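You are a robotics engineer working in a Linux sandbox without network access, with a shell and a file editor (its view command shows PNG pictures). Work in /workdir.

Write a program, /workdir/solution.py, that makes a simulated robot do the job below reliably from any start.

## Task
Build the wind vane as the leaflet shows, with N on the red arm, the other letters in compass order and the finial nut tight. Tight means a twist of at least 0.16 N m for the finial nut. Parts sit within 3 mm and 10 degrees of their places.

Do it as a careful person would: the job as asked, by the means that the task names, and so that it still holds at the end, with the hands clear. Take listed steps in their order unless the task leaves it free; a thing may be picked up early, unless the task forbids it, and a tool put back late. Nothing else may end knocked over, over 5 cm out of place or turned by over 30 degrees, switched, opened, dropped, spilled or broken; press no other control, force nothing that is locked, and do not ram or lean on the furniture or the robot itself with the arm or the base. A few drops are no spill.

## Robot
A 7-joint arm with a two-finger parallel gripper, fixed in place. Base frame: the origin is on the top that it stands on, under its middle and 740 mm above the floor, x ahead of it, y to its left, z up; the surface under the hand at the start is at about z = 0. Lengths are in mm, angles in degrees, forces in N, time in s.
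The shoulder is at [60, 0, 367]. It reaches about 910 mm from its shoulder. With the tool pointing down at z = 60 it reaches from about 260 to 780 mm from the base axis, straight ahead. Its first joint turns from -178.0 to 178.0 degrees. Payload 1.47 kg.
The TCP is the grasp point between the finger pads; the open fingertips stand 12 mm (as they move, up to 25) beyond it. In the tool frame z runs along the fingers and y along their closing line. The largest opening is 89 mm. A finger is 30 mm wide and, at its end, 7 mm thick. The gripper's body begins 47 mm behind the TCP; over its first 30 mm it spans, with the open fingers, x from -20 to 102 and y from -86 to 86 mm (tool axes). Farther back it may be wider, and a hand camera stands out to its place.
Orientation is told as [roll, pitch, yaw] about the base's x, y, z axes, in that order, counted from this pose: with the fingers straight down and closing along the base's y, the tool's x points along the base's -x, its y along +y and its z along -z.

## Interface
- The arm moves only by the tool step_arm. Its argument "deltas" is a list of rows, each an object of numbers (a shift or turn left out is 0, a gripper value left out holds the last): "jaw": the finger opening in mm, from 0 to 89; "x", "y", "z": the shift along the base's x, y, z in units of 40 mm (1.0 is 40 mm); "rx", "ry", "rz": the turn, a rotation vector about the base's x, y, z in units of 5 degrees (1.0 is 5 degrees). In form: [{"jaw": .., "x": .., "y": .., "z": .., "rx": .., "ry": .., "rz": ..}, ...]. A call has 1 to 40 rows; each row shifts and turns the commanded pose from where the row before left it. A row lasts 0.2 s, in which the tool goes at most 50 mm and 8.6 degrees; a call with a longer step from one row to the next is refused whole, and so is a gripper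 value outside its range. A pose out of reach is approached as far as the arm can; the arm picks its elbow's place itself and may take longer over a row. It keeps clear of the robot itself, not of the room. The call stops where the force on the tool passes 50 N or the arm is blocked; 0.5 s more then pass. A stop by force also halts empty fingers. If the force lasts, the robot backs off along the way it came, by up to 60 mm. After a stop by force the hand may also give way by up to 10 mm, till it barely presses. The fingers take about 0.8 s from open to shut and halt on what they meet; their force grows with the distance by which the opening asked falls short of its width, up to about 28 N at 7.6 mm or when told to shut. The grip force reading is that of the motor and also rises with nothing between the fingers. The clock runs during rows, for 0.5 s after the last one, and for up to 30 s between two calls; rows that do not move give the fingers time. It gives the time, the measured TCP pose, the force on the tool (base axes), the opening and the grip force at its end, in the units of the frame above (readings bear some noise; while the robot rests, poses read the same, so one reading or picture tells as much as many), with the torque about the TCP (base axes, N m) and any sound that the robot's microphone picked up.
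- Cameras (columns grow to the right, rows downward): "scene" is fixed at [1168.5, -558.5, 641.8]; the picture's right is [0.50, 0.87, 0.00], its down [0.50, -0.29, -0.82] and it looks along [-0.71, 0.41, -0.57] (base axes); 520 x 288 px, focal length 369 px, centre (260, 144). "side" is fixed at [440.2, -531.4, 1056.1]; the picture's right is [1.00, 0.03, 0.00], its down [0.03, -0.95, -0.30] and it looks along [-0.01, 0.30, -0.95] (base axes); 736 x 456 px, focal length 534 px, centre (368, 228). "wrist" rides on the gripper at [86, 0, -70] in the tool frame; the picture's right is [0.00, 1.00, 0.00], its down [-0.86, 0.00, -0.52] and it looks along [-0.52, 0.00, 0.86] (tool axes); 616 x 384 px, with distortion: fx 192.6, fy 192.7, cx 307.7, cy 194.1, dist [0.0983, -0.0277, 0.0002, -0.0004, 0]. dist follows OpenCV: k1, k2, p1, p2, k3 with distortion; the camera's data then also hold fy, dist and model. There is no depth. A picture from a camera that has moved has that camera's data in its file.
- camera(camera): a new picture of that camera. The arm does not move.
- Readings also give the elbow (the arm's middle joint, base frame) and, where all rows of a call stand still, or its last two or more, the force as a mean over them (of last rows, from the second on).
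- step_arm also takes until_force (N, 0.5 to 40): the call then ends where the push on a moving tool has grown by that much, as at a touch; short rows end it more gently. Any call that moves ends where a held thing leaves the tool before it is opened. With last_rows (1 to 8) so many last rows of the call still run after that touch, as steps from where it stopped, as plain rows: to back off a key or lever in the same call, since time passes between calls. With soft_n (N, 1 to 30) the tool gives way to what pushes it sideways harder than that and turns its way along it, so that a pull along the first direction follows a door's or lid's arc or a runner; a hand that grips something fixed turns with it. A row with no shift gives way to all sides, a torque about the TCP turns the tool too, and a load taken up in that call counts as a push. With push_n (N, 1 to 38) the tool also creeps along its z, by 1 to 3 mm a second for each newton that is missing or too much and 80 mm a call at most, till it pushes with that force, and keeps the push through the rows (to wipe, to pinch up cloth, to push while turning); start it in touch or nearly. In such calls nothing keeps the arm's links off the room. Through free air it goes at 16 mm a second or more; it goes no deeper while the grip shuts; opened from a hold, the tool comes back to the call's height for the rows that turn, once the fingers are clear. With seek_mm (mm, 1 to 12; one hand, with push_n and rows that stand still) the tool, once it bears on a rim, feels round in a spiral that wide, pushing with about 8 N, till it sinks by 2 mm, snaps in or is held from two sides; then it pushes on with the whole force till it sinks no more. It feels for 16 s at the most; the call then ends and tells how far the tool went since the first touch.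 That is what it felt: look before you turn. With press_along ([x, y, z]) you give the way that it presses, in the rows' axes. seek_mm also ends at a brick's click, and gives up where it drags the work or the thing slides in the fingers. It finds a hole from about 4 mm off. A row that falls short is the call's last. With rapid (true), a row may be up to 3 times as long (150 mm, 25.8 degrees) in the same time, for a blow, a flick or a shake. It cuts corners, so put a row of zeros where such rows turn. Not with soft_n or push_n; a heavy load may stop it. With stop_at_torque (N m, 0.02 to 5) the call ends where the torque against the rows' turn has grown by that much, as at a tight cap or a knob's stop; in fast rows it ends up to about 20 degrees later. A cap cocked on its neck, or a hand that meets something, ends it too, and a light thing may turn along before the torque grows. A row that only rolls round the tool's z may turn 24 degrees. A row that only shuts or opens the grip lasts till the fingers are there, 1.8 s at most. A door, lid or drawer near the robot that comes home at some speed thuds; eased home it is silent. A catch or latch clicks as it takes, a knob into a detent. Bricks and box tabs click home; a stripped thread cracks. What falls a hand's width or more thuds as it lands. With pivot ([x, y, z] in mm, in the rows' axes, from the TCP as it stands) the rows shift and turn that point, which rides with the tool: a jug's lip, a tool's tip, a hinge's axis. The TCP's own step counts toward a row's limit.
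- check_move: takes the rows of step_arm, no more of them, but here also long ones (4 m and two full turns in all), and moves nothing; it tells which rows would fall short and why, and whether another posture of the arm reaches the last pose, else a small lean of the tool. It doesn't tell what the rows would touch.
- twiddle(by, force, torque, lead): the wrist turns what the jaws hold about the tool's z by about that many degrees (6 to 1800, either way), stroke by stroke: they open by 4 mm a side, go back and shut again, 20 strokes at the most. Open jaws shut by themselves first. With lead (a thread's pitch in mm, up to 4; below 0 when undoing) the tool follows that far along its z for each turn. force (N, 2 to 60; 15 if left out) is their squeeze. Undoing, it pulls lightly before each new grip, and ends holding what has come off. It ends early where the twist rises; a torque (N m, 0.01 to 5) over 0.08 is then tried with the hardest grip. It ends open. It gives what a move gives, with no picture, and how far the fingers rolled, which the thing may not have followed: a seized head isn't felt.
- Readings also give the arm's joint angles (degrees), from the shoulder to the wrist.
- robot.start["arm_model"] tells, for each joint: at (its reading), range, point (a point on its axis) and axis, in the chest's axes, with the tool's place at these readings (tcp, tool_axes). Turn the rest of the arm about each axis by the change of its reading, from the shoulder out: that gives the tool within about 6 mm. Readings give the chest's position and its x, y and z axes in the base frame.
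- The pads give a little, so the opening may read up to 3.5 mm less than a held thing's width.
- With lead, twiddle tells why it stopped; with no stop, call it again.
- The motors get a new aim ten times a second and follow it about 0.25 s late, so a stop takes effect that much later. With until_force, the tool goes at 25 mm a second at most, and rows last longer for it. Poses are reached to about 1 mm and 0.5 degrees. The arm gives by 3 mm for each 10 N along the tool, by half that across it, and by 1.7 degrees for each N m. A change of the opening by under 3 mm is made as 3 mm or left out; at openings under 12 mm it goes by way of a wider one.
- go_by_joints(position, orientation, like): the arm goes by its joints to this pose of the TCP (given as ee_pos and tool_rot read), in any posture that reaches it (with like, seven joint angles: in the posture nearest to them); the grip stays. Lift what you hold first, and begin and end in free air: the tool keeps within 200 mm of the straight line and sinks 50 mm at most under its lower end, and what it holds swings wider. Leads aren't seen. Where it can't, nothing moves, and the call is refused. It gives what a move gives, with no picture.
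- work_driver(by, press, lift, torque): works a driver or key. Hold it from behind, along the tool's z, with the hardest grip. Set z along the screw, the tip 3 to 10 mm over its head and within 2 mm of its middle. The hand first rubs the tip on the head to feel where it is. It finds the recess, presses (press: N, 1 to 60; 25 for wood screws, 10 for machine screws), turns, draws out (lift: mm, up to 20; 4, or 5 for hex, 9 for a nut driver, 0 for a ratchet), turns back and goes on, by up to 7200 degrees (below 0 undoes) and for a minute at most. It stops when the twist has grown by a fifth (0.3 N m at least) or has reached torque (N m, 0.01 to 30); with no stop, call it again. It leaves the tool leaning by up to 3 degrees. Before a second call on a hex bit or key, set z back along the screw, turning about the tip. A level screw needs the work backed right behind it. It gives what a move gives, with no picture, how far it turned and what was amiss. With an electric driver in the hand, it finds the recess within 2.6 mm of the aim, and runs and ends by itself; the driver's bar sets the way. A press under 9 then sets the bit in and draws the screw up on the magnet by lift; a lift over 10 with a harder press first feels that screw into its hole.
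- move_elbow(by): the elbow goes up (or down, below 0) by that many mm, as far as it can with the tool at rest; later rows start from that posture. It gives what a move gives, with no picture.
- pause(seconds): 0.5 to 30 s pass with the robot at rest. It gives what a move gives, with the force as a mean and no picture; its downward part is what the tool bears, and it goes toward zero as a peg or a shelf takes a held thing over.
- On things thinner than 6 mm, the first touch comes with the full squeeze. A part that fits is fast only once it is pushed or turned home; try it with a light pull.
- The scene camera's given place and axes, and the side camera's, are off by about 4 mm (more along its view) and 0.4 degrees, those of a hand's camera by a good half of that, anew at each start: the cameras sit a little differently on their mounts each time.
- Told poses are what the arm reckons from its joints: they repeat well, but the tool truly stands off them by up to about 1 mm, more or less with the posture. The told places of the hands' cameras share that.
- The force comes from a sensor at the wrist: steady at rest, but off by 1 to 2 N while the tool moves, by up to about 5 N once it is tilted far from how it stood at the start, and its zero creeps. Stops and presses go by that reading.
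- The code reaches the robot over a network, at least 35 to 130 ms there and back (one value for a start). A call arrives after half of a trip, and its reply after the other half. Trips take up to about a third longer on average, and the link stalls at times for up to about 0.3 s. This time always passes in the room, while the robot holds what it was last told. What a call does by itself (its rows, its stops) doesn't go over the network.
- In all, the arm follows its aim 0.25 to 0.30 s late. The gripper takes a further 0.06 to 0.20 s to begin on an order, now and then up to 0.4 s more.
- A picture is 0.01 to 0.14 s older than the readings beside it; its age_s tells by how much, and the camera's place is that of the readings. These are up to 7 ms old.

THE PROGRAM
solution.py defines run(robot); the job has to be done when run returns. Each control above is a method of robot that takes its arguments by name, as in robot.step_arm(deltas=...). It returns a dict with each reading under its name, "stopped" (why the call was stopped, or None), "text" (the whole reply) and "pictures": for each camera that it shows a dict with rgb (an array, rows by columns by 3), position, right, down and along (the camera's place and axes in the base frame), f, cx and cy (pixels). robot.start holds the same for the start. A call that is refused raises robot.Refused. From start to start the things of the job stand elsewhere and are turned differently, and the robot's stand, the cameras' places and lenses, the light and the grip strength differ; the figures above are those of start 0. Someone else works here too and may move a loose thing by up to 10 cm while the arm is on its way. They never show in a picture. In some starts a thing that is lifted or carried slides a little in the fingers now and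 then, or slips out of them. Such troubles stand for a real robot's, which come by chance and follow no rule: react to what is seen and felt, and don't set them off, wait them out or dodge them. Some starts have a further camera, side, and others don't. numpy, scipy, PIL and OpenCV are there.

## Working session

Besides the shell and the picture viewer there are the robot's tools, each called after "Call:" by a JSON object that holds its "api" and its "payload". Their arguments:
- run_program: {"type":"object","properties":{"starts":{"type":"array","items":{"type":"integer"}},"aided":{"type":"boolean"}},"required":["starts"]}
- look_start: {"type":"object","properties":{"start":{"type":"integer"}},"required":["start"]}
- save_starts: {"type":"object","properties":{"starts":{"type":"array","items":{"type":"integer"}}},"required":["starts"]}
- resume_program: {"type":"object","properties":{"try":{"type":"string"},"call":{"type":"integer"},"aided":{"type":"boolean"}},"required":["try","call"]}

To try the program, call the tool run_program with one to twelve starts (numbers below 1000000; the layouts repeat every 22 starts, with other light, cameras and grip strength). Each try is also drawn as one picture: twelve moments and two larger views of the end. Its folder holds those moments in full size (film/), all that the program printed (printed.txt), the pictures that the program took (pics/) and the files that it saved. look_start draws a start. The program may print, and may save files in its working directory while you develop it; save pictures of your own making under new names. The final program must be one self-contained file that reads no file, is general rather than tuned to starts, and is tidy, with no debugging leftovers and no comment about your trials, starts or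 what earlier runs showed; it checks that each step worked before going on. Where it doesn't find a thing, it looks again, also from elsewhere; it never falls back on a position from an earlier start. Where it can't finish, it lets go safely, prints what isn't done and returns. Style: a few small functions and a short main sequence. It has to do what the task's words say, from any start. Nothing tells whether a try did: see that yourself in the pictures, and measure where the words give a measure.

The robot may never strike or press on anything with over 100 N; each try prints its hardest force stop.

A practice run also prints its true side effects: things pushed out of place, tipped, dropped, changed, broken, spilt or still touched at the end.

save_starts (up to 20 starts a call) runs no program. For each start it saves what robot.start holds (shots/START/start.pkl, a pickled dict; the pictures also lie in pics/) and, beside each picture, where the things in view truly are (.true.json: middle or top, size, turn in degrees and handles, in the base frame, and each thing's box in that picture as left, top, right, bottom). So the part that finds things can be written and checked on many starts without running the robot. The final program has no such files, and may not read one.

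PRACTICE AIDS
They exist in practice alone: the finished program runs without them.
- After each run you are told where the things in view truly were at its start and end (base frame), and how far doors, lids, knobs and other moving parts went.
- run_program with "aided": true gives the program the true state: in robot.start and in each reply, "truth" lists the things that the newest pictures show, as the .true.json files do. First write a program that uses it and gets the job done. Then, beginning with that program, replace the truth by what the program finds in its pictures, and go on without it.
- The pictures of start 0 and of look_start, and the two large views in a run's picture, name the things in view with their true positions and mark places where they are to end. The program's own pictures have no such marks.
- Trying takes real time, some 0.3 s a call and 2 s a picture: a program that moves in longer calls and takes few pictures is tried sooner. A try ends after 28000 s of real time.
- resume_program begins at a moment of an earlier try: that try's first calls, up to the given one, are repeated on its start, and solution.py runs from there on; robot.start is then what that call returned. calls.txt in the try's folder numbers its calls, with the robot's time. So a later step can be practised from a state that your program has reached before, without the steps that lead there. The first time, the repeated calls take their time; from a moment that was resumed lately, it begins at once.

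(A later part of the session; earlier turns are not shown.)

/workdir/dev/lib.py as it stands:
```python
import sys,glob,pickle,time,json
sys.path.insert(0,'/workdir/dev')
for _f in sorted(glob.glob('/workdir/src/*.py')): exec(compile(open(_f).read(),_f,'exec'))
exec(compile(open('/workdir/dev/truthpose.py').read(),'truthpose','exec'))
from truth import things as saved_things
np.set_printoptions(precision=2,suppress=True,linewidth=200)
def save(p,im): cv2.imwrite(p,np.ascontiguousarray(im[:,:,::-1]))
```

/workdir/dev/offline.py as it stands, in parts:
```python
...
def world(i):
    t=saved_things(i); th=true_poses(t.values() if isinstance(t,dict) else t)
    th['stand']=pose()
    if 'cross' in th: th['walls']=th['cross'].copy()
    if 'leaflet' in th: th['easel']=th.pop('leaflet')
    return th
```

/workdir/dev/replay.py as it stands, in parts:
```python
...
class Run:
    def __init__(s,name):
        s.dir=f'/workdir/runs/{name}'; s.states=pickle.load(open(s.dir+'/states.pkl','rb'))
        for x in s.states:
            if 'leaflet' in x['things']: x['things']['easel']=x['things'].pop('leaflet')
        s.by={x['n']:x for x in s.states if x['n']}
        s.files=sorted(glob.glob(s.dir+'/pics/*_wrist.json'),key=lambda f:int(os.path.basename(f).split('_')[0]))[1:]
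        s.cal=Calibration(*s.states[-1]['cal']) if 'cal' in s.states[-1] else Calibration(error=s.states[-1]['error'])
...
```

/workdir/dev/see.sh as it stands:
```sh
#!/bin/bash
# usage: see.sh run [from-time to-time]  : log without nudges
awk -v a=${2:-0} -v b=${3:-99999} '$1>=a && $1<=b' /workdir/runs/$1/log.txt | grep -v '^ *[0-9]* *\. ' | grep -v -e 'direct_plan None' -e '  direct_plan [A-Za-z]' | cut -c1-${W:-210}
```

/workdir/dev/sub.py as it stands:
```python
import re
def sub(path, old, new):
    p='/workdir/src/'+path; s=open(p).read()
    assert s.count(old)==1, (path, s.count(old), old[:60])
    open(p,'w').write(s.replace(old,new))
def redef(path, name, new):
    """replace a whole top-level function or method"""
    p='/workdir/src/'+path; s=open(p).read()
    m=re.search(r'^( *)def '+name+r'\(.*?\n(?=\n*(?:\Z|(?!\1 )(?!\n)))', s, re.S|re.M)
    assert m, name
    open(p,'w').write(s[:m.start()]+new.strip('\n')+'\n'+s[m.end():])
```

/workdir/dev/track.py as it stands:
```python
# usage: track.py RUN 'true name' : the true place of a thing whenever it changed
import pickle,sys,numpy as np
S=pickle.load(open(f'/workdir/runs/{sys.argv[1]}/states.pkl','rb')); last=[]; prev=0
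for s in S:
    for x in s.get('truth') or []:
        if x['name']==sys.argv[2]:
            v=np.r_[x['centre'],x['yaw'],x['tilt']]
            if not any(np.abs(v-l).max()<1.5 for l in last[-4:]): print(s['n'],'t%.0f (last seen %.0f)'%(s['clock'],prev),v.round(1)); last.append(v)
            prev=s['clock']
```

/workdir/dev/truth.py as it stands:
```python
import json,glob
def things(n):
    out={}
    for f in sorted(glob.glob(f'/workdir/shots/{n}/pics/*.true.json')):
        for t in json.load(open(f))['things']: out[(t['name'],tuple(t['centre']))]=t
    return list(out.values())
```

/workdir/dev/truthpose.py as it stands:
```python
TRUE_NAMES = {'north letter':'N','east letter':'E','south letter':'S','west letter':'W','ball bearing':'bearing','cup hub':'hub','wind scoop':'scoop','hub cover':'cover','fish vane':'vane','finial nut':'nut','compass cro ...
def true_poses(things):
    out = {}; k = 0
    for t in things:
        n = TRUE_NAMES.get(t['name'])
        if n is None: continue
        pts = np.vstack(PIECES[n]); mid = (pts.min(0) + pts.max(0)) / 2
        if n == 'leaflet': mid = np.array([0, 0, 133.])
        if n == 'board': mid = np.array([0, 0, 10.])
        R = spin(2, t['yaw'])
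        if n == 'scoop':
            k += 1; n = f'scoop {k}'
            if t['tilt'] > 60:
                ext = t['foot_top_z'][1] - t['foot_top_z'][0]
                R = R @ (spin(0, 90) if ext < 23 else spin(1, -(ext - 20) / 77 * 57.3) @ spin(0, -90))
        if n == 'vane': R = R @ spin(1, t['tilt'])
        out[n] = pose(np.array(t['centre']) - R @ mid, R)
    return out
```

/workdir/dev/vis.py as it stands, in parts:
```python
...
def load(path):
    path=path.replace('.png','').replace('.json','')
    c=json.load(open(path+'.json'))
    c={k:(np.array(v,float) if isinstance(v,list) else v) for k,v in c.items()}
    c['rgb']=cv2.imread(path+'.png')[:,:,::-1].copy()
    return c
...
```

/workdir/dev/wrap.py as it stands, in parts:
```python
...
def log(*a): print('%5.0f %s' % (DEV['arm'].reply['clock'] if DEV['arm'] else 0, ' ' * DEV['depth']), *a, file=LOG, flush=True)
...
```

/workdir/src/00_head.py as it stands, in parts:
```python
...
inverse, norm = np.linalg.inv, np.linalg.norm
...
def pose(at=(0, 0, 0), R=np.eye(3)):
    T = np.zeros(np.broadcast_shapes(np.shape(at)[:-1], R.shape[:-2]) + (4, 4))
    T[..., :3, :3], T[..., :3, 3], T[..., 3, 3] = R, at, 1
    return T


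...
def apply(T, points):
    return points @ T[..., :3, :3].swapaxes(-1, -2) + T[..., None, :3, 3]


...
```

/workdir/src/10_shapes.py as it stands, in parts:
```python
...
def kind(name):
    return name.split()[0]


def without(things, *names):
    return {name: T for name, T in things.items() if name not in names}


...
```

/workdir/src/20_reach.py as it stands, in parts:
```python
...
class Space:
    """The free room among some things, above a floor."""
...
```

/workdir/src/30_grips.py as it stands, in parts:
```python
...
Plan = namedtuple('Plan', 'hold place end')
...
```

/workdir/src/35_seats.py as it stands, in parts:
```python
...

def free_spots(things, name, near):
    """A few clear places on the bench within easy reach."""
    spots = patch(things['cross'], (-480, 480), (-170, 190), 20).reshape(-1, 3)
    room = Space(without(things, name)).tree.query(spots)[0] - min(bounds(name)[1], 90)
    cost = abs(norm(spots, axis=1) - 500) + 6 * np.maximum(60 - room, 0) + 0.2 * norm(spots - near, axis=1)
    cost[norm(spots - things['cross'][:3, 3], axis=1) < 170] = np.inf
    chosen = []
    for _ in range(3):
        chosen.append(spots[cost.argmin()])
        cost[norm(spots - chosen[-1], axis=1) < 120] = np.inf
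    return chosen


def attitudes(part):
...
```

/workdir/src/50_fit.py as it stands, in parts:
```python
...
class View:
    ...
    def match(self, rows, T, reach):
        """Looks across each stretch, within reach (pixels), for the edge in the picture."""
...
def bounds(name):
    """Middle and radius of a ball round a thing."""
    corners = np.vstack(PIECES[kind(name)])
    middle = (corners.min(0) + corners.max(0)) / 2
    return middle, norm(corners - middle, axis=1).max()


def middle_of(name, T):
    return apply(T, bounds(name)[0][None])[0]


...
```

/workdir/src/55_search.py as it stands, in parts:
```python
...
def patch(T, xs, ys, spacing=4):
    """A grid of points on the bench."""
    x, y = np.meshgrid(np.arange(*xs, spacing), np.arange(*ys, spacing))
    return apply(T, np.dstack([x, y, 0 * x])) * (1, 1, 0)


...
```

View /tmp/a.png

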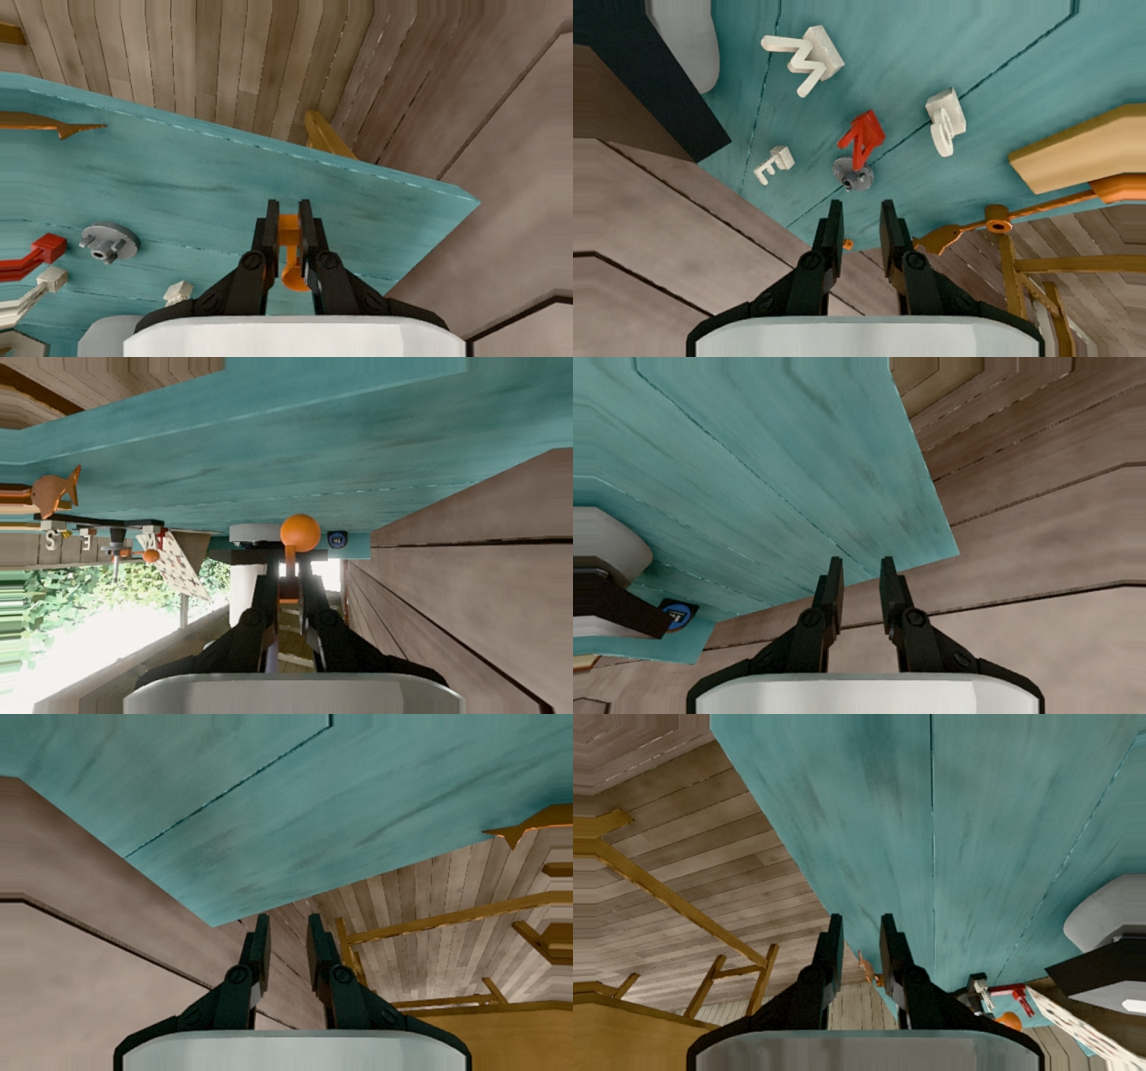

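```bash
cd /workdir && cat dev/layouts.py dev/moved.py dev/offline.py; grep -c "direct_plan None" runs/039_start99/log.txt; awk '$1>=1175 && $1<=1175' runs/039_start99/log.txt | cut -c1-150 | head -30; grep -h "> staging_plan Plan" runs/03[4-9]*/log.txt | sed 's/^ *[0-9]* *//' | cut -c1-130 | head -50
```

```text
exec(open('/workdir/dev/offline.py').read())
for i in range(int(sys.argv[1]),22,2):
    th=world(i); out=[]; t=time.time()
    if 'cross' not in th: print(i,'no cross'); continue
    for name in ORDER:
        if name not in th: out.append(name+':absent'); continue
        p=direct_plan(th,name)
        if p is None:
            t1=time.time(); p=staging_plan(th,name)
            out.append(f'{name}:'+(f'STAGE(w{p.hold.width:.0f} c{p.hold.cost:.0f} lean{lean(th[name]@p.hold.aim):.0f} skew{gap(p.hold.aim,p.hold.tool)[1]:.0f} up{p.place[2,:3].round(1)}' if p else 'NONE(')+f' r{norm(th[name][:2,3]):.0f} {time.time()-t1:.0f}s)')
        elif p.hold.cost>75: out.append(f'{name}:(w{p.hold.width:.0f} c{p.hold.cost:.0f} lean{lean(th[name]@p.hold.aim):.0f}/{lean(p.place@p.hold.aim):.0f})')
        s=seats(th,name); th[name]=s[np.argmin(gap(s,p.place)[0])] if p else s[0]
    print(i,f'{time.time()-t:.0f}s',*out,flush=True)
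# offline: parts displaced to awkward places; usage: moved.py 0|1 [make]
exec(open('/workdir/dev/offline.py').read())
import os
half=int(sys.argv[1]); f='/workdir/dev/moved.pkl'
if not os.path.exists(f):
    rng=np.random.default_rng(5); cases=[]; total=0
    for i in range(22):
        th=world(i)
        if 'cross' not in th: continue
        for name in ORDER:
            if name not in th: continue
            for _ in range(3):
                a=rng.uniform(0,360); m=middle_of(name,th[name]); d=rng.uniform(60,100)*spin(2,a)@X
                T=twisted(th[name],np.r_[d,0,0,rng.uniform(-40,40)],m); T=shifted(T,-apply(T,surface(name))[:,2].min()*Z)
                if kind(name)=='scoop': T=pose((*T[:2,3],7.6),spin(2,heading(T[:3,0]))@spin(0,-90))
                c=apply(inverse(th['cross']),middle_of(name,T)[None])[0]
                if not(-620<c[0]<620 and -215<c[1]<440): continue
                if min(distance(T,name,U,o) for o,U in th.items() if o!=name)<6 or any(overlap(name,T,o,U) for o,U in th.items() if o!=name): continue
                total+=1; r=norm(middle_of(name,T)[:2])
                if r<230 or r>850 or distance(T,name,th['easel'],'easel')<50 if 'easel' in th else False: cases.append((i,name,{**th,name:T}))
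            th=dict(th); th[name]=seats(th,name)[0]
    pickle.dump(cases,open(f,'wb')); print(total,len(cases)); sys.exit()
cases=pickle.load(open(f,'rb')); only=[int(x) for x in sys.argv[2:]]
for k,(i,name,th) in enumerate(cases):
    if (k not in only) if only else k%2!=half: continue
    t=time.time(); how='NONE'
    if direct_plan(th,name): how='direct'
    else:
        for onward,w in ((direct_plan,'stage'),(staging_plan,'stage2'),(None,'stage3')):
            if staging_plan(th,name,onward): how=w; break
    m=middle_of(name,th[name])
    print(k,i,name,how,m[:2].round(),'r%.0f'%norm(m[:2]),'easel %.0f'%distance(th[name],name,th['easel'],'easel'),'%.0fs'%(time.time()-t),flush=True)
exec(open('/workdir/dev/lib.py').read())
ORDER=['N','E','W','S','bearing','hub','scoop 1','scoop 2','scoop 3','cover','vane','nut']
def world(i):
    t=saved_things(i); th=true_poses(t.values() if isinstance(t,dict) else t)
    th['stand']=pose()
    if 'cross' in th: th['walls']=th['cross'].copy()
    if 'leaflet' in th: th['easel']=th.pop('leaflet')
    return th
2
 1175    -> look views[96, 97, 98] 4s
 1175    -> search scoop 0.85 err[0.2 1.3 0.7][-1.  0.  1.] scoop 0.71 err[-0.8  1.6  1.7][ -9. -10.   3.] scoop 0.48 err[ 1.2 -0.8 -2.2][18. 31. -6.]
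 1175   direct_plan scoop 3
 1175   -> direct_plan None 0s
 1175   staging_plan scoop 3
 1175    direct_plan scoop 3
 1175    -> direct_plan Plan(Hold(w36 c34 skew0) lean 70 at [375.8  47.9  67.6] up [ 0. -0.  1.]) 1s
 1175   -> staging_plan Plan(Hold(w14 c44 skew0) lean 55 at [ 166.6 -399.5   62.2] up [-0.9 -0.4  0. ]) 1s
 1175   grip scoop 3 Hold(w14 c44 skew0)
-> staging_plan Plan(Hold(w14 c4 skew0) lean 0 at [329.  -22.8  12.1] up [ 0. -1.  0.]) 2s
-> staging_plan Plan(Hold(w28 c17 skew0) lean 20 at [529.   53.2   0. ] up [0. 0. 1.]) 2s
-> staging_plan Plan(Hold(w14 c20 skew0) lean 20 at [276.6 177.8  12.1] up [ 0. -1.  0.]) 2s
-> staging_plan Plan(Hold(w14 c28 skew0) lean 65 at [ 272.6 -180.    62.2] up [-0.9 -0.4  0. ]) 1s
-> staging_plan Plan(Hold(w14 c50 skew0) lean 55 at [ 368.9 -137.8   24.9] up [-0.3  1.   0. ]) 11s
-> staging_plan Plan(Hold(w14 c42 skew0) lean 55 at [ 272.6 -180.    62.2] up [-0.9 -0.4  0. ]) 1s
-> staging_plan Plan(Hold(w36 c35 skew0) lean 60 at [ 407.  -102.    12.1] up [ 0. -1.  0.]) 1s
-> staging_plan Plan(Hold(w36 c24 skew0) lean 30 at [ 407.2 -101.6   12.1] up [ 0. -1.  0.]) 2s
-> staging_plan Plan(Hold(w14 c16 skew0) lean 0 at [ 699.7 -148.7   12.1] up [ 0. -1.  0.]) 6s
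-> staging_plan Plan(Hold(w14 c6 skew0) lean 0 at [362.2 308.6  12.1] up [ 0. -1.  0.]) 2s
-> staging_plan Plan(Hold(w28 c17 skew0) lean 20 at [668.  127.2   0. ] up [0. 0. 1.]) 3s
-> staging_plan Plan(Hold(w5 c156 skew36) lean 30 at [370.5 335.5   0. ] up [0. 0. 1.]) 5s
-> staging_plan Plan(Hold(w14 c7 skew0) lean 0 at [151.3 300.2  12.1] up [ 0. -1.  0.]) 6s
-> staging_plan Plan(Hold(w28 c30 skew0) lean 40 at [471.1  -4.6   0. ] up [0. 0. 1.]) 2s
-> staging_plan Plan(Hold(w36 c18 skew0) lean 10 at [300.2 116.7  12.1] up [ 0. -1.  0.]) 6s
-> staging_plan Plan(Hold(w30 c70 skew0) lean 60 at [ 364.3 -109.4    6. ] up [0. 0. 1.]) 2s
-> staging_plan Plan(Hold(w14 c5 skew0) lean 0 at [397.2 325.6  12.1] up [ 0. -1.  0.]) 2s
-> staging_plan Plan(Hold(w36 c24 skew0) lean 20 at [361.2 325.3  12.1] up [ 0. -1.  0.]) 3s
-> staging_plan Plan(Hold(w14 c19 skew0) lean 0 at [  86.8 -339.9   12.1] up [ 0. -1.  0.]) 3s
-> staging_plan Plan(Hold(w14 c48 skew0) lean 55 at [  86.2 -325.6   62.2] up [-0.9 -0.4  0. ]) 1s
-> staging_plan Plan(Hold(w36 c28 skew0) lean 0 at [ 697.9 -247.3   12.1] up [ 0. -1.  0.]) 2s
-> staging_plan Plan(Hold(w14 c26 skew0) lean 22 at [  53.1 -300.8   27.1] up [-0.1  0.9 -0.3]) 2s
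-> staging_plan Plan(Hold(w14 c44 skew0) lean 55 at [ 106.  -316.4   62.2] up [-0.9 -0.4  0. ]) 2s
-> staging_plan Plan(Hold(w30 c79 skew0) lean 70 at [370.5  34.6   6. ] up [0. 0. 1.]) 2s
-> staging_plan Plan(Hold(w14 c4 skew0) lean 0 at [527.8  91.8  12.1] up [ 0. -1.  0.]) 2s
-> staging_plan Plan(Hold(w28 c17 skew0) lean 20 at [528.1  55.6   0. ] up [0. 0. 1.]) 2s
-> staging_plan Plan(Hold(w54 c0 skew0) lean 0 at [629.8 -45.6  22.3] up [ 0.  0. -1.]) 2s
-> staging_plan Plan(Hold(w54 c0 skew0) lean 1 at [629.7 -45.4  22.4] up [ 0.  0. -1.]) 2s
-> staging_plan Plan(Hold(w54 c0 skew0) lean 0 at [ 669.4 -165.7   22.3] up [ 0. -0. -1.]) 2s
-> staging_plan Plan(Hold(w54 c0 skew0) lean 0 at [ 669.3 -165.7   22.3] up [ 0.  0. -1.]) 2s
-> staging_plan Plan(Hold(w54 c0 skew0) lean 1 at [ 568.9 -265.4   22.4] up [ 0.  0. -1.]) 2s
-> staging_plan Plan(Hold(w54 c0 skew0) lean 0 at [ 669.4 -165.7   22.3] up [-0.  0. -1.]) 3s
-> staging_plan Plan(Hold(w54 c0 skew0) lean 0 at [ 569.2 -265.1   22.3] up [ 0.  0. -1.]) 2s
-> staging_plan Plan(Hold(w54 c0 skew0) lean 1 at [ 669.6 -165.2   22.4] up [-0.  0. -1.]) 2s
-> staging_plan Plan(Hold(w54 c0 skew0) lean 2 at [ 669.1 -165.3   22.4] up [-0.  0. -1.]) 2s
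-> staging_plan Plan(Hold(w54 c0 skew0) lean 3 at [ 669.8 -165.7   22.5] up [-0.  0. -1.]) 2s
-> staging_plan Plan(Hold(w54 c0 skew0) lean 0 at [629.7 -45.2  22.3] up [-0. -0. -1.]) 1s
-> staging_plan Plan(Hold(w54 c0 skew0) lean 1 at [ 669.5 -165.4   22.4] up [-0.  0. -1.]) 2s
-> staging_plan Plan(Hold(w54 c0 skew0) lean 0 at [ 669.4 -165.3   22.3] up [-0. -0. -1.]) 2s
-> staging_plan Plan(Hold(w54 c0 skew0) lean 1 at [ 569.4 -265.    22.4] up [-0. -0. -1.]) 2s
-> staging_plan Plan(Hold(w30 c51 skew0) lean 40 at [ 568.7 -477.9    0. ] up [0. 0. 1.]) 2s
-> staging_plan Plan(Hold(w14 c6 skew0) lean 0 at [317.4 215.1  12.1] up [ 0. -1.  0.]) 3s
-> staging_plan Plan(Hold(w14 c15 skew0) lean 0 at [299.3 209.9  12.1] up [ 0. -1.  0.]) 5s
-> staging_plan Plan(Hold(w14 c4 skew0) lean 0 at [  53.5 -305.    12.1] up [ 0. -1.  0.]) 5s
-> staging_plan Plan(Hold(w14 c14 skew0) lean 0 at [  53.4 -305.4   12.1] up [ 0. -1.  0.]) 5s
-> staging_plan Plan(Hold(w36 c29 skew0) lean 70 at [ 120.7 -322.5   12.1] up [ 0. -1.  0.]) 2s
-> staging_plan Plan(Hold(w28 c17 skew0) lean 20 at [369.5 -25.4   0. ] up [0. 0. 1.]) 5s
-> staging_plan Plan(Hold(w36 c23 skew0) lean 30 at [352.  409.6  12.1] up [ 0. -1.  0.]) 3s
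-> staging_plan Plan(Hold(w14 c23 skew0) lean 20 at [ 406.9 -101.5   12.1] up [ 0. -1.  0.]) 2s
-> staging_plan Plan(Hold(w14 c20 skew0) lean 0 at [ 259.7 -303.6   12.1] up [ 0. -1.  0.]) 2s
```

```bash
cd /workdir && cat > /tmp/v.py <<'EOF'
exec(open('/workdir/dev/lib.py').read())
import re,os
np.set_printoptions(precision=0,suppress=True)
for d in sorted(glob.glob('/workdir/runs/03*')+glob.glob('/workdir/runs/02[6-9]*')):
    if not os.path.exists(d+'/states.pkl'): continue
    L=open(d+'/log.txt').read().splitlines(); S=None
    for i,l in enumerate(L):
        m=re.match(r'\s*(\d+)\s+set_down (\w+)( \d)? Plan.*at \[(.*?)\] up \[(.*?)\]',l)
        if not m: continue
        at=np.array(m.group(4).split(),float); t=int(m.group(1)); part=m.group(2)
        rel=[int(x.split()[0]) for x in L[i:i+80] if ' release ' in x]
        if not rel: continue
        S=S or pickle.load(open(d+'/states.pkl','rb'))
        prev=[s for s in S if s['n'] and s['clock']<=rel[0] and s['clock']>=t]
        nxt=[s for s in S if s['n'] and s['clock']>rel[0] and s.get('truth')]
        def near(s,p):
            c=[(norm(np.subtract(u['centre'],p)[:2]),u) for u in s['truth'] or [] if any(kind(k)==part for k in true_poses([u]))]
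            return min(c,key=lambda x:x[0]) if c else None
        a=prev and near(prev[-1],at)
        if not a: continue
        b=[near(s,a[1]['centre']) for s in nxt[:60]]; b=[x for x in b if x and x[0]<400]
        if not b: continue
        b=min(b[:4],key=lambda x:x[0])
        if b[0]>8 or at[2]>20: print(d[14:],t,part,'z',at[2],'up',m.group(5),'went %.0f'%b[0],np.subtract(b[1]['centre'],a[1]['centre'])[:2],'block from centre',(at-a[1]['centre'])[:2],'tilt',b[1].get('tilt'))
EOF
python /tmp/v.py | grep -v "hub z 22" | head -40
```

```text
028_start11 856 scoop z 62.2 up -0.9 -0.4  0.  went 39 [-14.  36.] block from centre [-21.   1.] tilt 153
028_start11 1052 scoop z 5.4 up  0.  -0.7  0.7 went 8 [-7. -4.] block from centre [ 29. -19.] tilt 90
031_start11 1735 scoop z 62.2 up -0.9 -0.4  0.  went 42 [-17.  38.] block from centre [-21.   2.] tilt 153
032_start16 1088 scoop z 16.3 up  0.9 -0.4  0.  went 22 [20.  8.] block from centre [-14. -19.] tilt 90
034_start52 1111 scoop z 24.9 up -0.3  1.   0.  went 8 [-3. -7.] block from centre [ -3. -35.] tilt 90
034_start52 1174 scoop z 62.2 up -0.9 -0.4  0.  went 37 [34. 14.] block from centre [ 2. 22.] tilt 153
034_start61 463 S z 6.0 up 0. 0. 1. went 11 [  2. -11.] block from centre [ 0. -1.] tilt 0
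034_start63 1125 scoop z 62.2 up -0.9 -0.4  0.  went 30 [-27. -14.] block from centre [ -4. -23.] tilt 90
034_start63 2280 scoop z 27.1 up -0.1  0.9 -0.3 went 4 [-4.  1.] block from centre [-36.   5.] tilt 90
034_start63 2336 scoop z 62.2 up -0.9 -0.4  0.  went 33 [  2. -33.] block from centre [ 18. -10.] tilt 90
037_start67 849 hub z 27.0 up 0.9 0.5 0.  went 6 [-2.  6.] block from centre [11.  5.] tilt 90
037_start67 1693 cover z 27.4 up -0.8  0.5 -0.3 went 4 [-2.  4.] block from centre [14. -0.] tilt 125
037_start67 1758 cover z 30.3 up -0. -0. -1. went 1 [-1.  1.] block from centre [-1. -1.] tilt 180
037_start67 1846 cover z 24.8 up  0.7 -0.4 -0.6 went 1 [ 0. -1.] block from centre [-11.  -6.] tilt 125
037_start67 1913 cover z 17.4 up -0.6 -0.3  0.8 went 13 [-12.   4.] block from centre [-8.  4.] tilt 0
037_start67 2401 nut z 2.7 up 0.  0.3 0.9 went 9 [ 7. -5.] block from centre [ 3. -4.] tilt 0
037_start72 872 hub z 27.0 up -0.9 -0.5  0.  went 4 [4. 2.] block from centre [  6. -10.] tilt 90
037_start72 1458 cover z 27.0 up -0.8 -0.5 -0.3 went 3 [-3.  1.] block from centre [13. -7.] tilt 125
037_start72 1534 cover z 30.3 up  0. -0. -1. went 2 [-2.  0.] block from centre [-1.  1.] tilt 125
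037_start72 1622 cover z 24.8 up  0.7  0.4 -0.6 went 1 [ 0. -1.] block from centre [-11.  -0.] tilt 125
037_start72 1984 cover z 17.5 up  0.  -0.6  0.8 went 9 [-1.  9.] block from centre [-1. 11.] tilt 0
037_start73 822 hub z 27.0 up 0.9 0.5 0.  went 6 [6. 0.] block from centre [-1. 13.] tilt 90
037_start73 947 hub z 27.0 up  0.9 -0.5  0.  went 5 [ 0. -5.] block from centre [10.  0.] tilt 90
037_start73 1570 cover z 27.4 up -0.9  0.5 -0.1 went 11 [ 7. -8.] block from centre [ 1. 16.] tilt 125
037_start73 1638 cover z 30.3 up -0.  0. -1. went 219 [-169. -140.] block from centre [-0.  1.] tilt 126
037_start73 1742 cover z 24.9 up -0.7 -0.4 -0.6 went 2 [-2.  1.] block from centre [ 5. 10.] tilt 126
037_start73 1809 cover z 23.1 up -0.9 -0.   0.5 went 33 [-7. 32.] block from centre [-0. 13.] tilt 0
037_start76 880 hub z 27.1 up  0. -1.  0. went 6 [-3.  5.] block from centre [11.  4.] tilt 90
037_start76 1005 hub z 27.1 up  0. -1.  0. went 2 [2. 1.] block from centre [  5. -10.] tilt 90
037_start76 1832 cover z 27.4 up  0.   1.  -0.3 went 4 [ 2. -3.] block from centre [  8. -13.] tilt 124
037_start76 1892 cover z 30.3 up  0.  0. -1. went 181 [  36. -177.] block from centre [0. 0.] tilt 0
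037_start76 1962 cover z 24.8 up  0.7 -0.4 -0.6 went 4 [-4. -2.] block from centre [  5. -10.] tilt 125
037_start76 2450 nut z 2.7 up 0.  0.3 0.9 went 9 [-7. -6.] block from centre [-4. -3.] tilt 0
038_start67 124 cover z 27.4 up  0.8 -0.5 -0.3 went 4 [3. 2.] block from centre [-16.  -1.] tilt 125
038_start67 217 cover z 30.3 up -0. -0. -1. went 1 [1. 0.] block from centre [-0. -2.] tilt 180
038_start67 314 cover z 24.8 up  0.7  0.4 -0.6 went 2 [-2.  1.] block from centre [6. 8.] tilt 125
038_start67 412 hub z 27.1 up 0. 1. 0. went 7 [-6. -3.] block from centre [  7. -11.] tilt 90
038_start67 588 hub z 27.0 up -0.9 -0.5  0.  went 1 [1. 0.] block from centre [-6.  8.] tilt 90
038_start72 137 cover z 27.4 up  0.   1.  -0.3 went 3 [0. 3.] block from centre [  7. -15.] tilt 125
038_start72 232 cover z 30.3 up  0. -0. -1. went 367 [ -30. -366.] block from centre [ 0. -0.] tilt 126
```

```bash
cd /workdir && python - <<'EOF'
exec(open('/workdir/dev/sub.py').read())
redef('35_seats.py','free_spots','''def free_spots(things, name, near):
    """A few clear places on the bench, within easy reach and well back from its edge."""
    grid = patch(pose(), (-480, 480), (-130, 190), 20).reshape(-1, 3)
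    spots = apply(things['cross'], grid) * (1, 1, 0)
    room = Space(without(things, name)).tree.query(spots)[0] - min(bounds(name)[1], 90)
    cost = abs(norm(spots, axis=1) - 500) + 6 * np.maximum(60 - room, 0) + 0.2 * norm(spots - near, axis=1)
    cost = np.where(norm(grid, axis=1) > 170, cost + 2 * np.maximum(-70 - grid[:, 1], 0), np.inf)
    chosen = []
    for _ in range(3):
        chosen.append(spots[cost.argmin()])
        cost[norm(spots - chosen[-1], axis=1) < 120] = np.inf
    return chosen
''')
EOF
cat > /tmp/v.py <<'EOF'
exec(open('/workdir/dev/offline.py').read())
np.set_printoptions(precision=0,suppress=True)
for i in range(22):
    th=world(i)
    if 'cross' not in th: continue
    S=np.array(free_spots(th,'scoop 1',middle_of('scoop 1',th['scoop 1'])))
    room=Space(without(th,'scoop 1')).tree.query(S)[0]
    print(i,*['%s r%.0f room%.0f |'%(c[:2],norm(s),r) for c,s,r in zip(apply(inverse(th['cross']),S),S,room)])
EOF
python /tmp/v.py; (OMP_NUM_THREADS=1 python dev/layouts.py 0 > /tmp/l0.txt 2>&1 & OMP_NUM_THREADS=1 python dev/layouts.py 1 > /tmp/l1.txt 2>&1; wait); sort -n /tmp/l0.txt /tmp/l1.txt | cut -c1-260
```

```text
0 [ 80. 170.] r533 room82 | [380.  10.] r837 room115 | [-60. 170.] r394 room66 |
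1 [440. 170.] r305 room110 | [ 60. 170.] r495 room58 | [-160.   90.] r650 room81 |
2 [420. -70.] r297 room107 | [140. 110.] r375 room80 | [-200.   90.] r711 room102 |
3 [120. 130.] r505 room88 | [460. 170.] r318 room101 | [160. -90.] r393 room66 |
4 [340. 170.] r370 room102 | [100. 150.] r532 room83 | [460. 170.] r318 room151 |
5 [140. 130.] r497 room116 | [260. 150.] r613 room116 | [340.  50.] r709 room109 |
6 [160. 170.] r615 room111 | [400. -50.] r801 room108 | [-160.   90.] r297 room83 |
7 [120. 130.] r576 room86 | [-400.  -70.] r289 room107 | [380. 130.] r834 room101 |
8 [ 80. 170.] r530 room71 | [-140. -110.] r415 room84 | [-380. -110.] r284 room105 |
9 [460. 170.] r224 room94 | [120. 170.] r476 room44 | [-280.  -90.] r832 room107 |
10 [240.  10.] r672 room112 | [140. 110.] r550 room72 | [ 260. -110.] r736 room107 |
11 [180. 110.] r491 room88 | [ 160. -110.] r563 room102 | [340. -70.] r700 room101 |
12 [140. 170.] r511 room106 | [440. 170.] r324 room115 | [260. 170.] r421 room84 |
13 [220. -70.] r405 room111 | [280.  50.] r293 room102 | [ 340. -110.] r346 room105 |
14 [ 80. 170.] r513 room78 | [440. 170.] r233 room94 | [160.  70.] r404 room54 |
15 [420. 170.] r243 room94 | [-180.   90.] r741 room93 | [ 40. 170.] r550 room56 |
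16 [220.  50.] r690 room103 | [220. -70.] r728 room111 | [-100.  170.] r353 room98 |
17 [120. 130.] r521 room105 | [220. -50.] r656 room103 | [340. -50.] r770 room110 |
18 [ 80. 170.] r530 room82 | [-100.  170.] r350 room98 | [360. 150.] r811 room107 |
20 [-120.  130.] r629 room96 | [ 60. 170.] r495 room48 | [460.  70.] r205 room91 |
21 [ 80. 170.] r532 room82 | [240.  30.] r714 room106 | [-160.  110.] r308 room99 |
0 22s scoop 3:STAGE(w14 c6 lean4 skew0 up[ 0. -1.  0.] r732 1s) nut:STAGE(w28 c19 lean20 skew0 up[0. 0. 1.] r813 2s)
1 28s scoop 2:STAGE(w14 c7 lean6 skew0 up[ 0. -1.  0.] r313 6s) scoop 3:STAGE(w14 c6 lean4 skew0 up[ 0. -1.  0.] r363 2s)
2 12s S:STAGE(w30 c51 lean40 skew0 up[0. 0. 1.] r895 2s) scoop 3:STAGE(w14 c6 lean4 skew0 up[ 0. -1.  0.] r459 1s)
3 16s scoop 2:STAGE(w14 c6 lean4 skew0 up[ 0. -1.  0.] r309 2s) scoop 3:STAGE(w14 c6 lean4 skew0 up[ 0. -1.  0.] r637 2s) nut:STAGE(w28 c13 lean10 skew0 up[0. 0. 1.] r238 3s)
4 12s scoop 1:STAGE(w14 c6 lean4 skew0 up[ 0. -1.  0.] r326 2s) scoop 3:(w36 c88 lean70/20)
5 11s scoop 3:STAGE(w14 c6 lean4 skew0 up[ 0. -1.  0.] r712 1s)
6 12s E:STAGE(w5 c17 lean30 skew0 up[0. 0. 1.] r193 2s) scoop 3:(w36 c97 lean60/30)
7 9s scoop 3:(w36 c85 lean50/40)
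8 9s scoop 2:STAGE(w36 c25 lean30 skew0 up[ 0. -1.  0.] r810 2s) scoop 3:STAGE(w14 c17 lean14 skew0 up[ 0. -1.  0.] r788 1s)
9 16s scoop 2:STAGE(w14 c16 lean4 skew0 up[ 0. -1.  0.] r378 5s) scoop 3:STAGE(w14 c6 lean4 skew0 up[ 0. -1.  0.] r365 3s)
10 9s scoop 3:STAGE(w14 c6 lean4 skew0 up[ 0. -1.  0.] r737 1s) nut:STAGE(w28 c19 lean20 skew0 up[0. 0. 1.] r825 1s)
11 12s scoop 1:STAGE(w14 c49 lean60 skew0 up[-0.9 -0.4  0. ] r701 1s) scoop 2:STAGE(w36 c72 lean10 skew0 up[ 0. -1.  0.] r301 2s)
12 7s scoop 3:(w36 c91 lean70/20)
13 11s scoop 2:(w36 c114 lean19/72) scoop 3:STAGE(w36 c16 lean20 skew0 up[ 0. -1.  0.] r263 2s) nut:STAGE(w28 c30 lean40 skew0 up[0. 0. 1.] r180 1s)
14 8s N:STAGE(w5 c85 lean50 skew18 up[0. 0. 1.] r893 2s) scoop 3:(w36 c86 lean60/30)
15 12s scoop 3:STAGE(w14 c6 lean4 skew0 up[ 0. -1.  0.] r312 4s)
16 10s scoop 2:STAGE(w36 c179 lean60 skew0 up[ 0.9 -0.4  0. ] r833 1s) scoop 3:STAGE(w14 c16 lean14 skew0 up[ 0. -1.  0.] r783 1s)
17 15s scoop 3:STAGE(w14 c6 lean4 skew0 up[ 0. -1.  0.] r738 1s)
18 13s scoop 1:STAGE(w14 c6 lean4 skew0 up[ 0. -1.  0.] r685 2s) scoop 2:STAGE(w14 c6 lean4 skew0 up[ 0. -1.  0.] r773 1s) scoop 3:STAGE(w36 c25 lean4 skew0 up[ 0. -1.  0.] r665 3s)
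19 no cross
20 10s scoop 1:STAGE(w14 c13 lean4 skew0 up[ 0. -1.  0.] r296 2s)
21 14s scoop 3:STAGE(w36 c20 lean20 skew0 up[ 0. -1.  0.] r793 1s) nut:STAGE(w28 c24 lean30 skew0 up[0. 0. 1.] r845 1s)
```

```bash
cd /workdir; grep -n "STOP\|!!\|FELT\|HOP" runs/039_start{92,93,97,100,101,102,103}/log.txt | cut -c1-220; python dev/track.py 039_start100 'compass cross' | head; python dev/track.py 039_start102 'cup hub' | head -5
```

```text
runs/039_start92/log.txt:647: 1533     STOP the twist at the wrist rose to the torque asked for [483.9 293.8 160.9] [ 0.6 -0.1  0.3] 41.6
runs/039_start93/log.txt:181:  502      HOP refused [-56.8   8.1  36.9 160.2 168.2  -5.5 155.1] [-73.5  -6.2  50.1 145.5 121.6   9.5  81.1]
runs/039_start93/log.txt:182:  504      HOP refused [-47.1  -4.3  31.1 158.4 161.5  -5.2 151.8] [-57.   -7.7  35.8 155.9 125.2   9.1  87. ]
runs/039_start93/log.txt:629: 1597     STOP the twist at the wrist rose to the torque asked for [ 349.  -215.3  160. ] [ 0.9 -0.5 -0.7] 42.8
runs/039_start97/log.txt:656: 1476     STOP the twist at the wrist rose to the torque asked for [550.1 -36.5 159.7] [0.6 0.4 0.3] 41.6
runs/039_start100/log.txt:49:  145    FELT nominal [ 0.3  0.4 15.8] seen [ 0.  -0.   0.2]
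runs/039_start100/log.txt:209:  490    FELT nominal [-0.2  1.3  2.9] seen [-0.   0.  -1.4]
runs/039_start100/log.txt:420:  854    FELT nominal [ 0.4 -0.2 -1.6] seen [ 1.1 -0.  -2.7]
runs/039_start100/log.txt:441:  880     STOP stopped in row 3: the force on the tool changed by as much as was asked; the commanded pose now lies on the row's line, as far along as the tool got [ 476.9 -153.9   97.6] [-0
runs/039_start100/log.txt:695: 1584     STOP the twist at the wrist rose to the torque asked for [ 546.1 -134.6  161.8] [ 0.  -0.3 -0.3] 42.0
runs/039_start101/log.txt:409:  826    FELT nominal [-0.   0.1 -1. ] seen [-0.7  0.8 -2.7]
runs/039_start101/log.txt:464:  924    FELT nominal [-0.8  0.5  0.8] seen [ 0.   0.  -1.4]
runs/039_start101/log.txt:753: 1619     STOP the twist at the wrist rose to the torque asked for [549.9 164.7 160. ] [0.1 0.4 0.5] 41.6
runs/039_start102/log.txt:161:  337    FELT nominal [0. 0. 1.] seen [  0.2  -0.  -32.7]
runs/039_start102/log.txt:397:  792   !! inspect it is not where it was
runs/039_start102/log.txt:398:  792  !! advance it is not where it was
runs/039_start102/log.txt:559: 1146      HOP refused [ -65.    15.6   76.8  165.   -42.9   35.  -158.7] [ -59.7  -12.    95.7  136.   -18.1   42.8 -128.4]
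runs/039_start102/log.txt:755: 1723     STOP the twist at the wrist rose to the torque asked for [550.2 -34.2 161. ] [-0.3 -0.6 -0.5] 41.7
runs/039_start103/log.txt:166:  371    FELT nominal [-0.5 -0.1  5.9] seen [ 0.1  0.2 -5.7]
runs/039_start103/log.txt:484:  944    STOP stopped in row 5: the force on the tool changed by as much as was asked; the commanded pose now lies on the row's line, as far along as the tool got [289.8  -8.6  50.9] [0.5 0.
runs/039_start103/log.txt:485:  946   !! grip the hand met something
runs/039_start103/log.txt:486:  946  !! advance the hand met something
runs/039_start103/log.txt:559: 1076     STOP stopped in row 4: the force on the tool changed by as much as was asked; the commanded pose now lies on the row's line, as far along as the tool got [574.2  33.7 101.2] [0.5 1
runs/039_start103/log.txt:701: 1526     STOP the twist at the wrist rose to the torque asked for [549.9 -35.1 160.8] [ 0.1 -0.4  0. ] 41.5
1 t4 (last seen 0) [ 550. -135.   73. -180.    0.]
23 t177 (last seen 129) [ 550. -135.   73.  180.    0.]
54 t675 (last seen 471) [ 547. -134.   73.  180.    0.]
1 t8 (last seen 0) [ 722. -164.   11. -167.    0.]
59 t783 (last seen 778) [ 772. -154.   11. -167.    0.]
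70 t866 (last seen 848) [550. -36. 192.  59.   0.]
71 t923 (last seen 866) [550. -35.  71.  61.   0.]
85 t1098 (last seen 1059) [550. -35.  71.  59.   0.]
```

```bash
cd /workdir && (OMP_NUM_THREADS=1 timeout 560 python dev/moved.py 0 > /tmp/m0.txt 2>&1 & OMP_NUM_THREADS=1 timeout 560 python dev/moved.py 1 > /tmp/m1.txt 2>&1; wait); cat /tmp/m0.txt /tmp/m1.txt | awk '{h=($4 ~ /^[0-9]$/)?$5:$4; c[h]++} END{for(k in c) print k,c[k]}'; grep -h "NONE\|stage3\|stage2" /tmp/m0.txt /tmp/m1.txt
```

```text
NONE 7
direct 33
stage 18
10 3 hub NONE [ 898. -176.] r915 easel 209 0s
18 4 hub NONE [634. 636.] r898 easel 384 0s
46 13 hub NONE [870. 225.] r898 easel 299 0s
29 8 scoop 3 NONE [640. 656.] r916 easel 230 0s
33 9 hub NONE [ 890. -149.] r902 easel 147 0s
45 13 E NONE [850. 326.] r910 easel 406 1s
55 20 W NONE [ 937. -161.] r951 easel 273 2s
```

```bash
cd /workdir && W=190 dev/see.sh 039_start103 915 990 | head -40; echo; W=190 dev/see.sh 039_start103 1060 1090 | head; echo; awk '$1>=470 && $1<=540' runs/039_start100/log.txt | cut -c1-170 | head -60
```

```text
  922    -> look views[74, 75, 76] 1s
  922    -> search scoop 0.74 err[-0.3 -0.6 -0.4][-2.  3. -0.] scoop 0.73 err[ 0.2 -0.6 -1.1][-0. -3. -1.] scoop 0.71 err[-0.6 -0.7  0.2][-2.  8.  0.] 1s
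  922   staging_plan scoop 3
  922    -> direct_plan Plan(Hold(w36 c89 skew0) lean 20 at [551.5 -17.1  68.2] up [-0. -0.  1.]) 1s
  922   -> staging_plan Plan(Hold(w36 c17 skew0) lean 10 at [294.4 135.   12.1] up [ 0. -1.  0.]) 10s
  922   grip scoop 3 Hold(w36 c17 skew0)
  941    fit scoop 3 [77] share 0.47 moved [ 1.1 -0.2 -0.8] [0.3 1.2 1.1] err[ 1.4 -0.7 -2.2][-1. -2.  1.]
  944    STOP stopped in row 5: the force on the tool changed by as much as was asked; the commanded pose now lies on the row's line, as far along as the tool got [289.8  -8.6  50.9] [0.5 0.
  946   !! grip the hand met something
  946  !! advance the hand met something
  946  advance scoop 3
  946   inspect scoop 3
  958    -> look views[78, 79, 80] 1s
  958    -> search scoop 0.73 err[ 0.4 -0.3 -1. ][-3.  2. -0.] scoop 0.58 err[ 0.4 -0.3 -0.2][-4. 14. -2.] scoop 0.51 err[ 2.8 -0.4 -3.5][ -4. -22.  -2.] 1s
  958   staging_plan scoop 3
  958    -> direct_plan Plan(Hold(w36 c89 skew0) lean 20 at [551.5 -17.1  68.2] up [-0. -0.  1.]) 1s
  958   -> staging_plan Plan(Hold(w36 c17 skew0) lean 10 at [299.4 117.1  12.1] up [ 0. -1.  0.]) 5s
  958   grip scoop 3 Hold(w36 c17 skew0)
  972    fit scoop 3 [81] share 0.49 moved [ 0.9 -0.2 -0.4] [0.1 0.3 1.5] err[ 1.6 -0.9 -2.2][-1. -2.  1.]
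  976    shut 35.5 F [0.6 0.7 0.5] lean 8
  979   set_down scoop 3 Plan(Hold(w36 c17 skew0) lean 10 at [299.4 117.1  12.1] up [ 0. -1.  0.])
  979    carry scoop 3 Plan(Hold(w36 c17 skew0) lean 10 at [299.4 117.1  12.1] up [ 0. -1.  0.]) 0
  984    INHAND scoop 3 82 lean 10 camup 0.2 nominal err[-0.8 -1.8 -2.1][180.  -1.   0.] used err[-0.7 -1.8 -2.1][-176.    2.    0.] w 35.5
  986    lower inf

 1074    -> lower True 0s
 1074    turn_hub Hold(w36 c90 skew0)
 1076     STOP stopped in row 4: the force on the tool changed by as much as was asked; the commanded pose now lies on the row's line, as far along as the tool got [574.2  33.7 101.2] [0.5 1
 1076    release scoop 3 Hold(w36 c90 skew0)
 1079    confirm scoop 3
 1090     -> look views[88, 89] 1s
 1090     fit cross [88, 89] share 0.48 moved [ 0.3 -0.   0.3] [-0.  -0.2 -0.1] err[ 0.2 -0.4  0.2][-0. -0.  0.]
 1090     spin hub [ 0.1 -0.1 -3.9] err[0.1 0.1 0.4][0. 0.] yaw on cross 115
 1090     fit scoop 3 [88, 89] share 0.58 moved [-1.   0.3 -2.4] [-5.  -2.3  0.6] err[-1.1  0.3  0.4][-5. -3.  1.]
 1090  advance cover

  471    INHAND bearing 53 lean 0 camup -0.0 nominal err[-0.3 -0.8  3.5]0.0 used err[-0.1 -0.9 -1.6]0.0 w 25.2
  471    fit cross [53] share 0.56 moved [-0.4 -0.1  0.5] [-0.   0.  -0.1] err[-0.4 -0.1  0.3][ 0.  0. -0.]
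  471    sounded bearing 0.46 err[-549.8  134.  -159.2]177.0 bearing 0.98 err[-550.7  134.2 -154.9]180.0 bearing 0.98 err[-550.8  134.2 -154.9]180.0
  474     . 0.0 [ 546.  -137.   183.7] F [-0.2  0.  -0.5] 25.2
  474     lower inf
  476      . [ 0.1 -0.1 -0.9] [ 546.  -137.   183.7] F [-0.1  0.  -0.5] 25.2
  477      . [ 0.1 -0.1 -0.9] [ 546.1 -137.1  182.5] F [-0.3  0.1 -0.6] 25.2
  479      . [-0.   0.  -0.9] [ 546.  -137.   181.2] F [-0.1  0.1 -0.5] 25.2
  480      . [ 0.   0.  -0.9] [ 546.  -137.   181.3] F [ 0.   0.  -0.6] 25.2
  482      . [ 0.   0.  -0.9] [ 546.1 -136.9  180.1] F [-0.1  0.  -0.3] 25.2
  483      . [ 0.   0.  -0.9] [ 546.1 -136.9  178.9] F [-0.1  0.  -0.5] 25.2
  484      . [ 0.   0.  -0.9] [ 545.9 -137.1  177.9] F [-0.1  0.1 -0.4] 25.2
  486      . [ 0.   0.  -0.9] [ 545.9 -137.1  178. ] F [ 0.   0.1 -0.5] 25.2
  487      . [ 0.   0.  -0.9] [ 546.  -137.2  177. ] F [-0.1  0.2 -0.4] 25.2
  488      . [ 0.   0.  -0.9] [ 546.2 -137.2  176.5] F [0.1 0.2 1.3] 25.2
  488     -> lower True 0s
  490     . [0. 0. 4.] [ 545.5 -136.8  180.1] F [ 0.   0.3 -0.2] 25.2
  490    FELT nominal [-0.2  1.3  2.9] seen [-0.   0.  -1.4]
  492    . 0.0 [ 549.7 -134.7  181.8] F [ 0.2  0.  -0.8] 25.2
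  492    press 3.5
  493     . [-0.1  0.2 -0.8] [ 549.6 -134.6  180.8] F [-0.1  0.1 -0.5] 25.2
  495     . [-0.1  0.1 -1.5] [ 549.5 -134.9  179.6] F [ 0.1  0.1 -0.7] 25.2
  496     . [ 0.   0.3 -1.8] [ 549.6 -133.7  178.3] F [ 0.   0.1 -0.6] 25.2
  498     . [-0.  -0.3 -1.9] [ 549.9 -134.3  176.3] F [0.4 0.1 0.9] 25.2
  499     . [ 0.   0.  -1.3] [ 549.9 -134.3  176.3] F [-0.6  0.3  2.6] 25.2
  500     . [-0.1  0.  -0.9] [ 550.  -134.3  176.3] F [-1.4  0.6  4.7] 25.2
  504    . circle 1.0 [ 549.8 -135.7  175.2] F [-1.7 -0.8  3.3] 25.2
  504    press 3.5
  507    . circle 1.7 [ 549.7 -135.6  175.1] F [ 0.7 -1.2  2.5] 25.2
  507    press 3.5
  508     . [ 0.1 -0.2 -0.8] [ 549.7 -135.6  175.1] F [-0.2 -1.   4.5] 25.2
  512    . circle 2.4 [ 550.1 -135.6  174.8] F [-0.5 -1.1  4.6] 25.2
  512    press 14
  513     . [-0.1 -0.2 -0.8] [ 550.1 -135.6  174.8] F [-0.5 -1.2  4.5] 25.2
  515     . [-0.1 -0.2 -0.9] [ 550.1 -135.6  174.8] F [-1.4 -0.8  6.6] 25.2
  516     . [-0.2 -0.1 -0.9] [ 550.1 -135.7  174.7] F [-1.6  0.7  8.6] 25.2
  518     . [-0.3  0.1 -0.9] [ 549.7 -135.6  174.6] F [-1.4 -0.1  9.6] 25.2
  519     . [-0.2 -0.  -0.9] [ 549.7 -135.6  174.6] F [-1.4 -0.2  9.7] 25.2
  520     . [-0.2 -0.  -0.9] [ 549.8 -135.6  174.4] F [-2.3  0.1 11.5] 25.2
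  522     . [-0.4  0.  -0.9] [ 549.8 -135.7  174.2] F [-1.3  0.6 12.7] 25.2
  523     . [-0.2  0.1 -0.9] [ 549.8 -135.7  174.2] F [-1.4  0.6 12.8] 25.2
  524     . [-0.2  0.1 -0.9] [ 550.2 -135.6  173.9] F [-2.4  0.9 14.7] 25.2
  524    release bearing Hold(w26 c12 skew0)
  528    press_bearing
  534     . 0.0 [ 548.9 -135.1  192.5] F [-0.1  0.1  0. ] 13.2
  534     press 41
  535      . [ 0.4  0.  -0.8] [ 549.7 -134.7  192.5] F [ 0.  -0.2 -0.2] 13.2
  536      . [-0.  -0.2 -0.9] [ 550.2 -135.6  191.4] F [-0.2 -0.1 -0.2] 13.2
  538      . [-0.3  0.3 -1.6] [ 549.7 -134.9  190. ] F [-0.2 -0.2 -0.2] 13.2
  539      . [-0.1 -0.1 -2.1] [ 549.6 -134.9  187.8] F [-0.2 -0.4 -0.3] 13.2
  540      . [-0.  -0.1 -3.3] [ 548.6 -135.3  184.2] F [-0.3 -0.1 -0.4] 13.2
```

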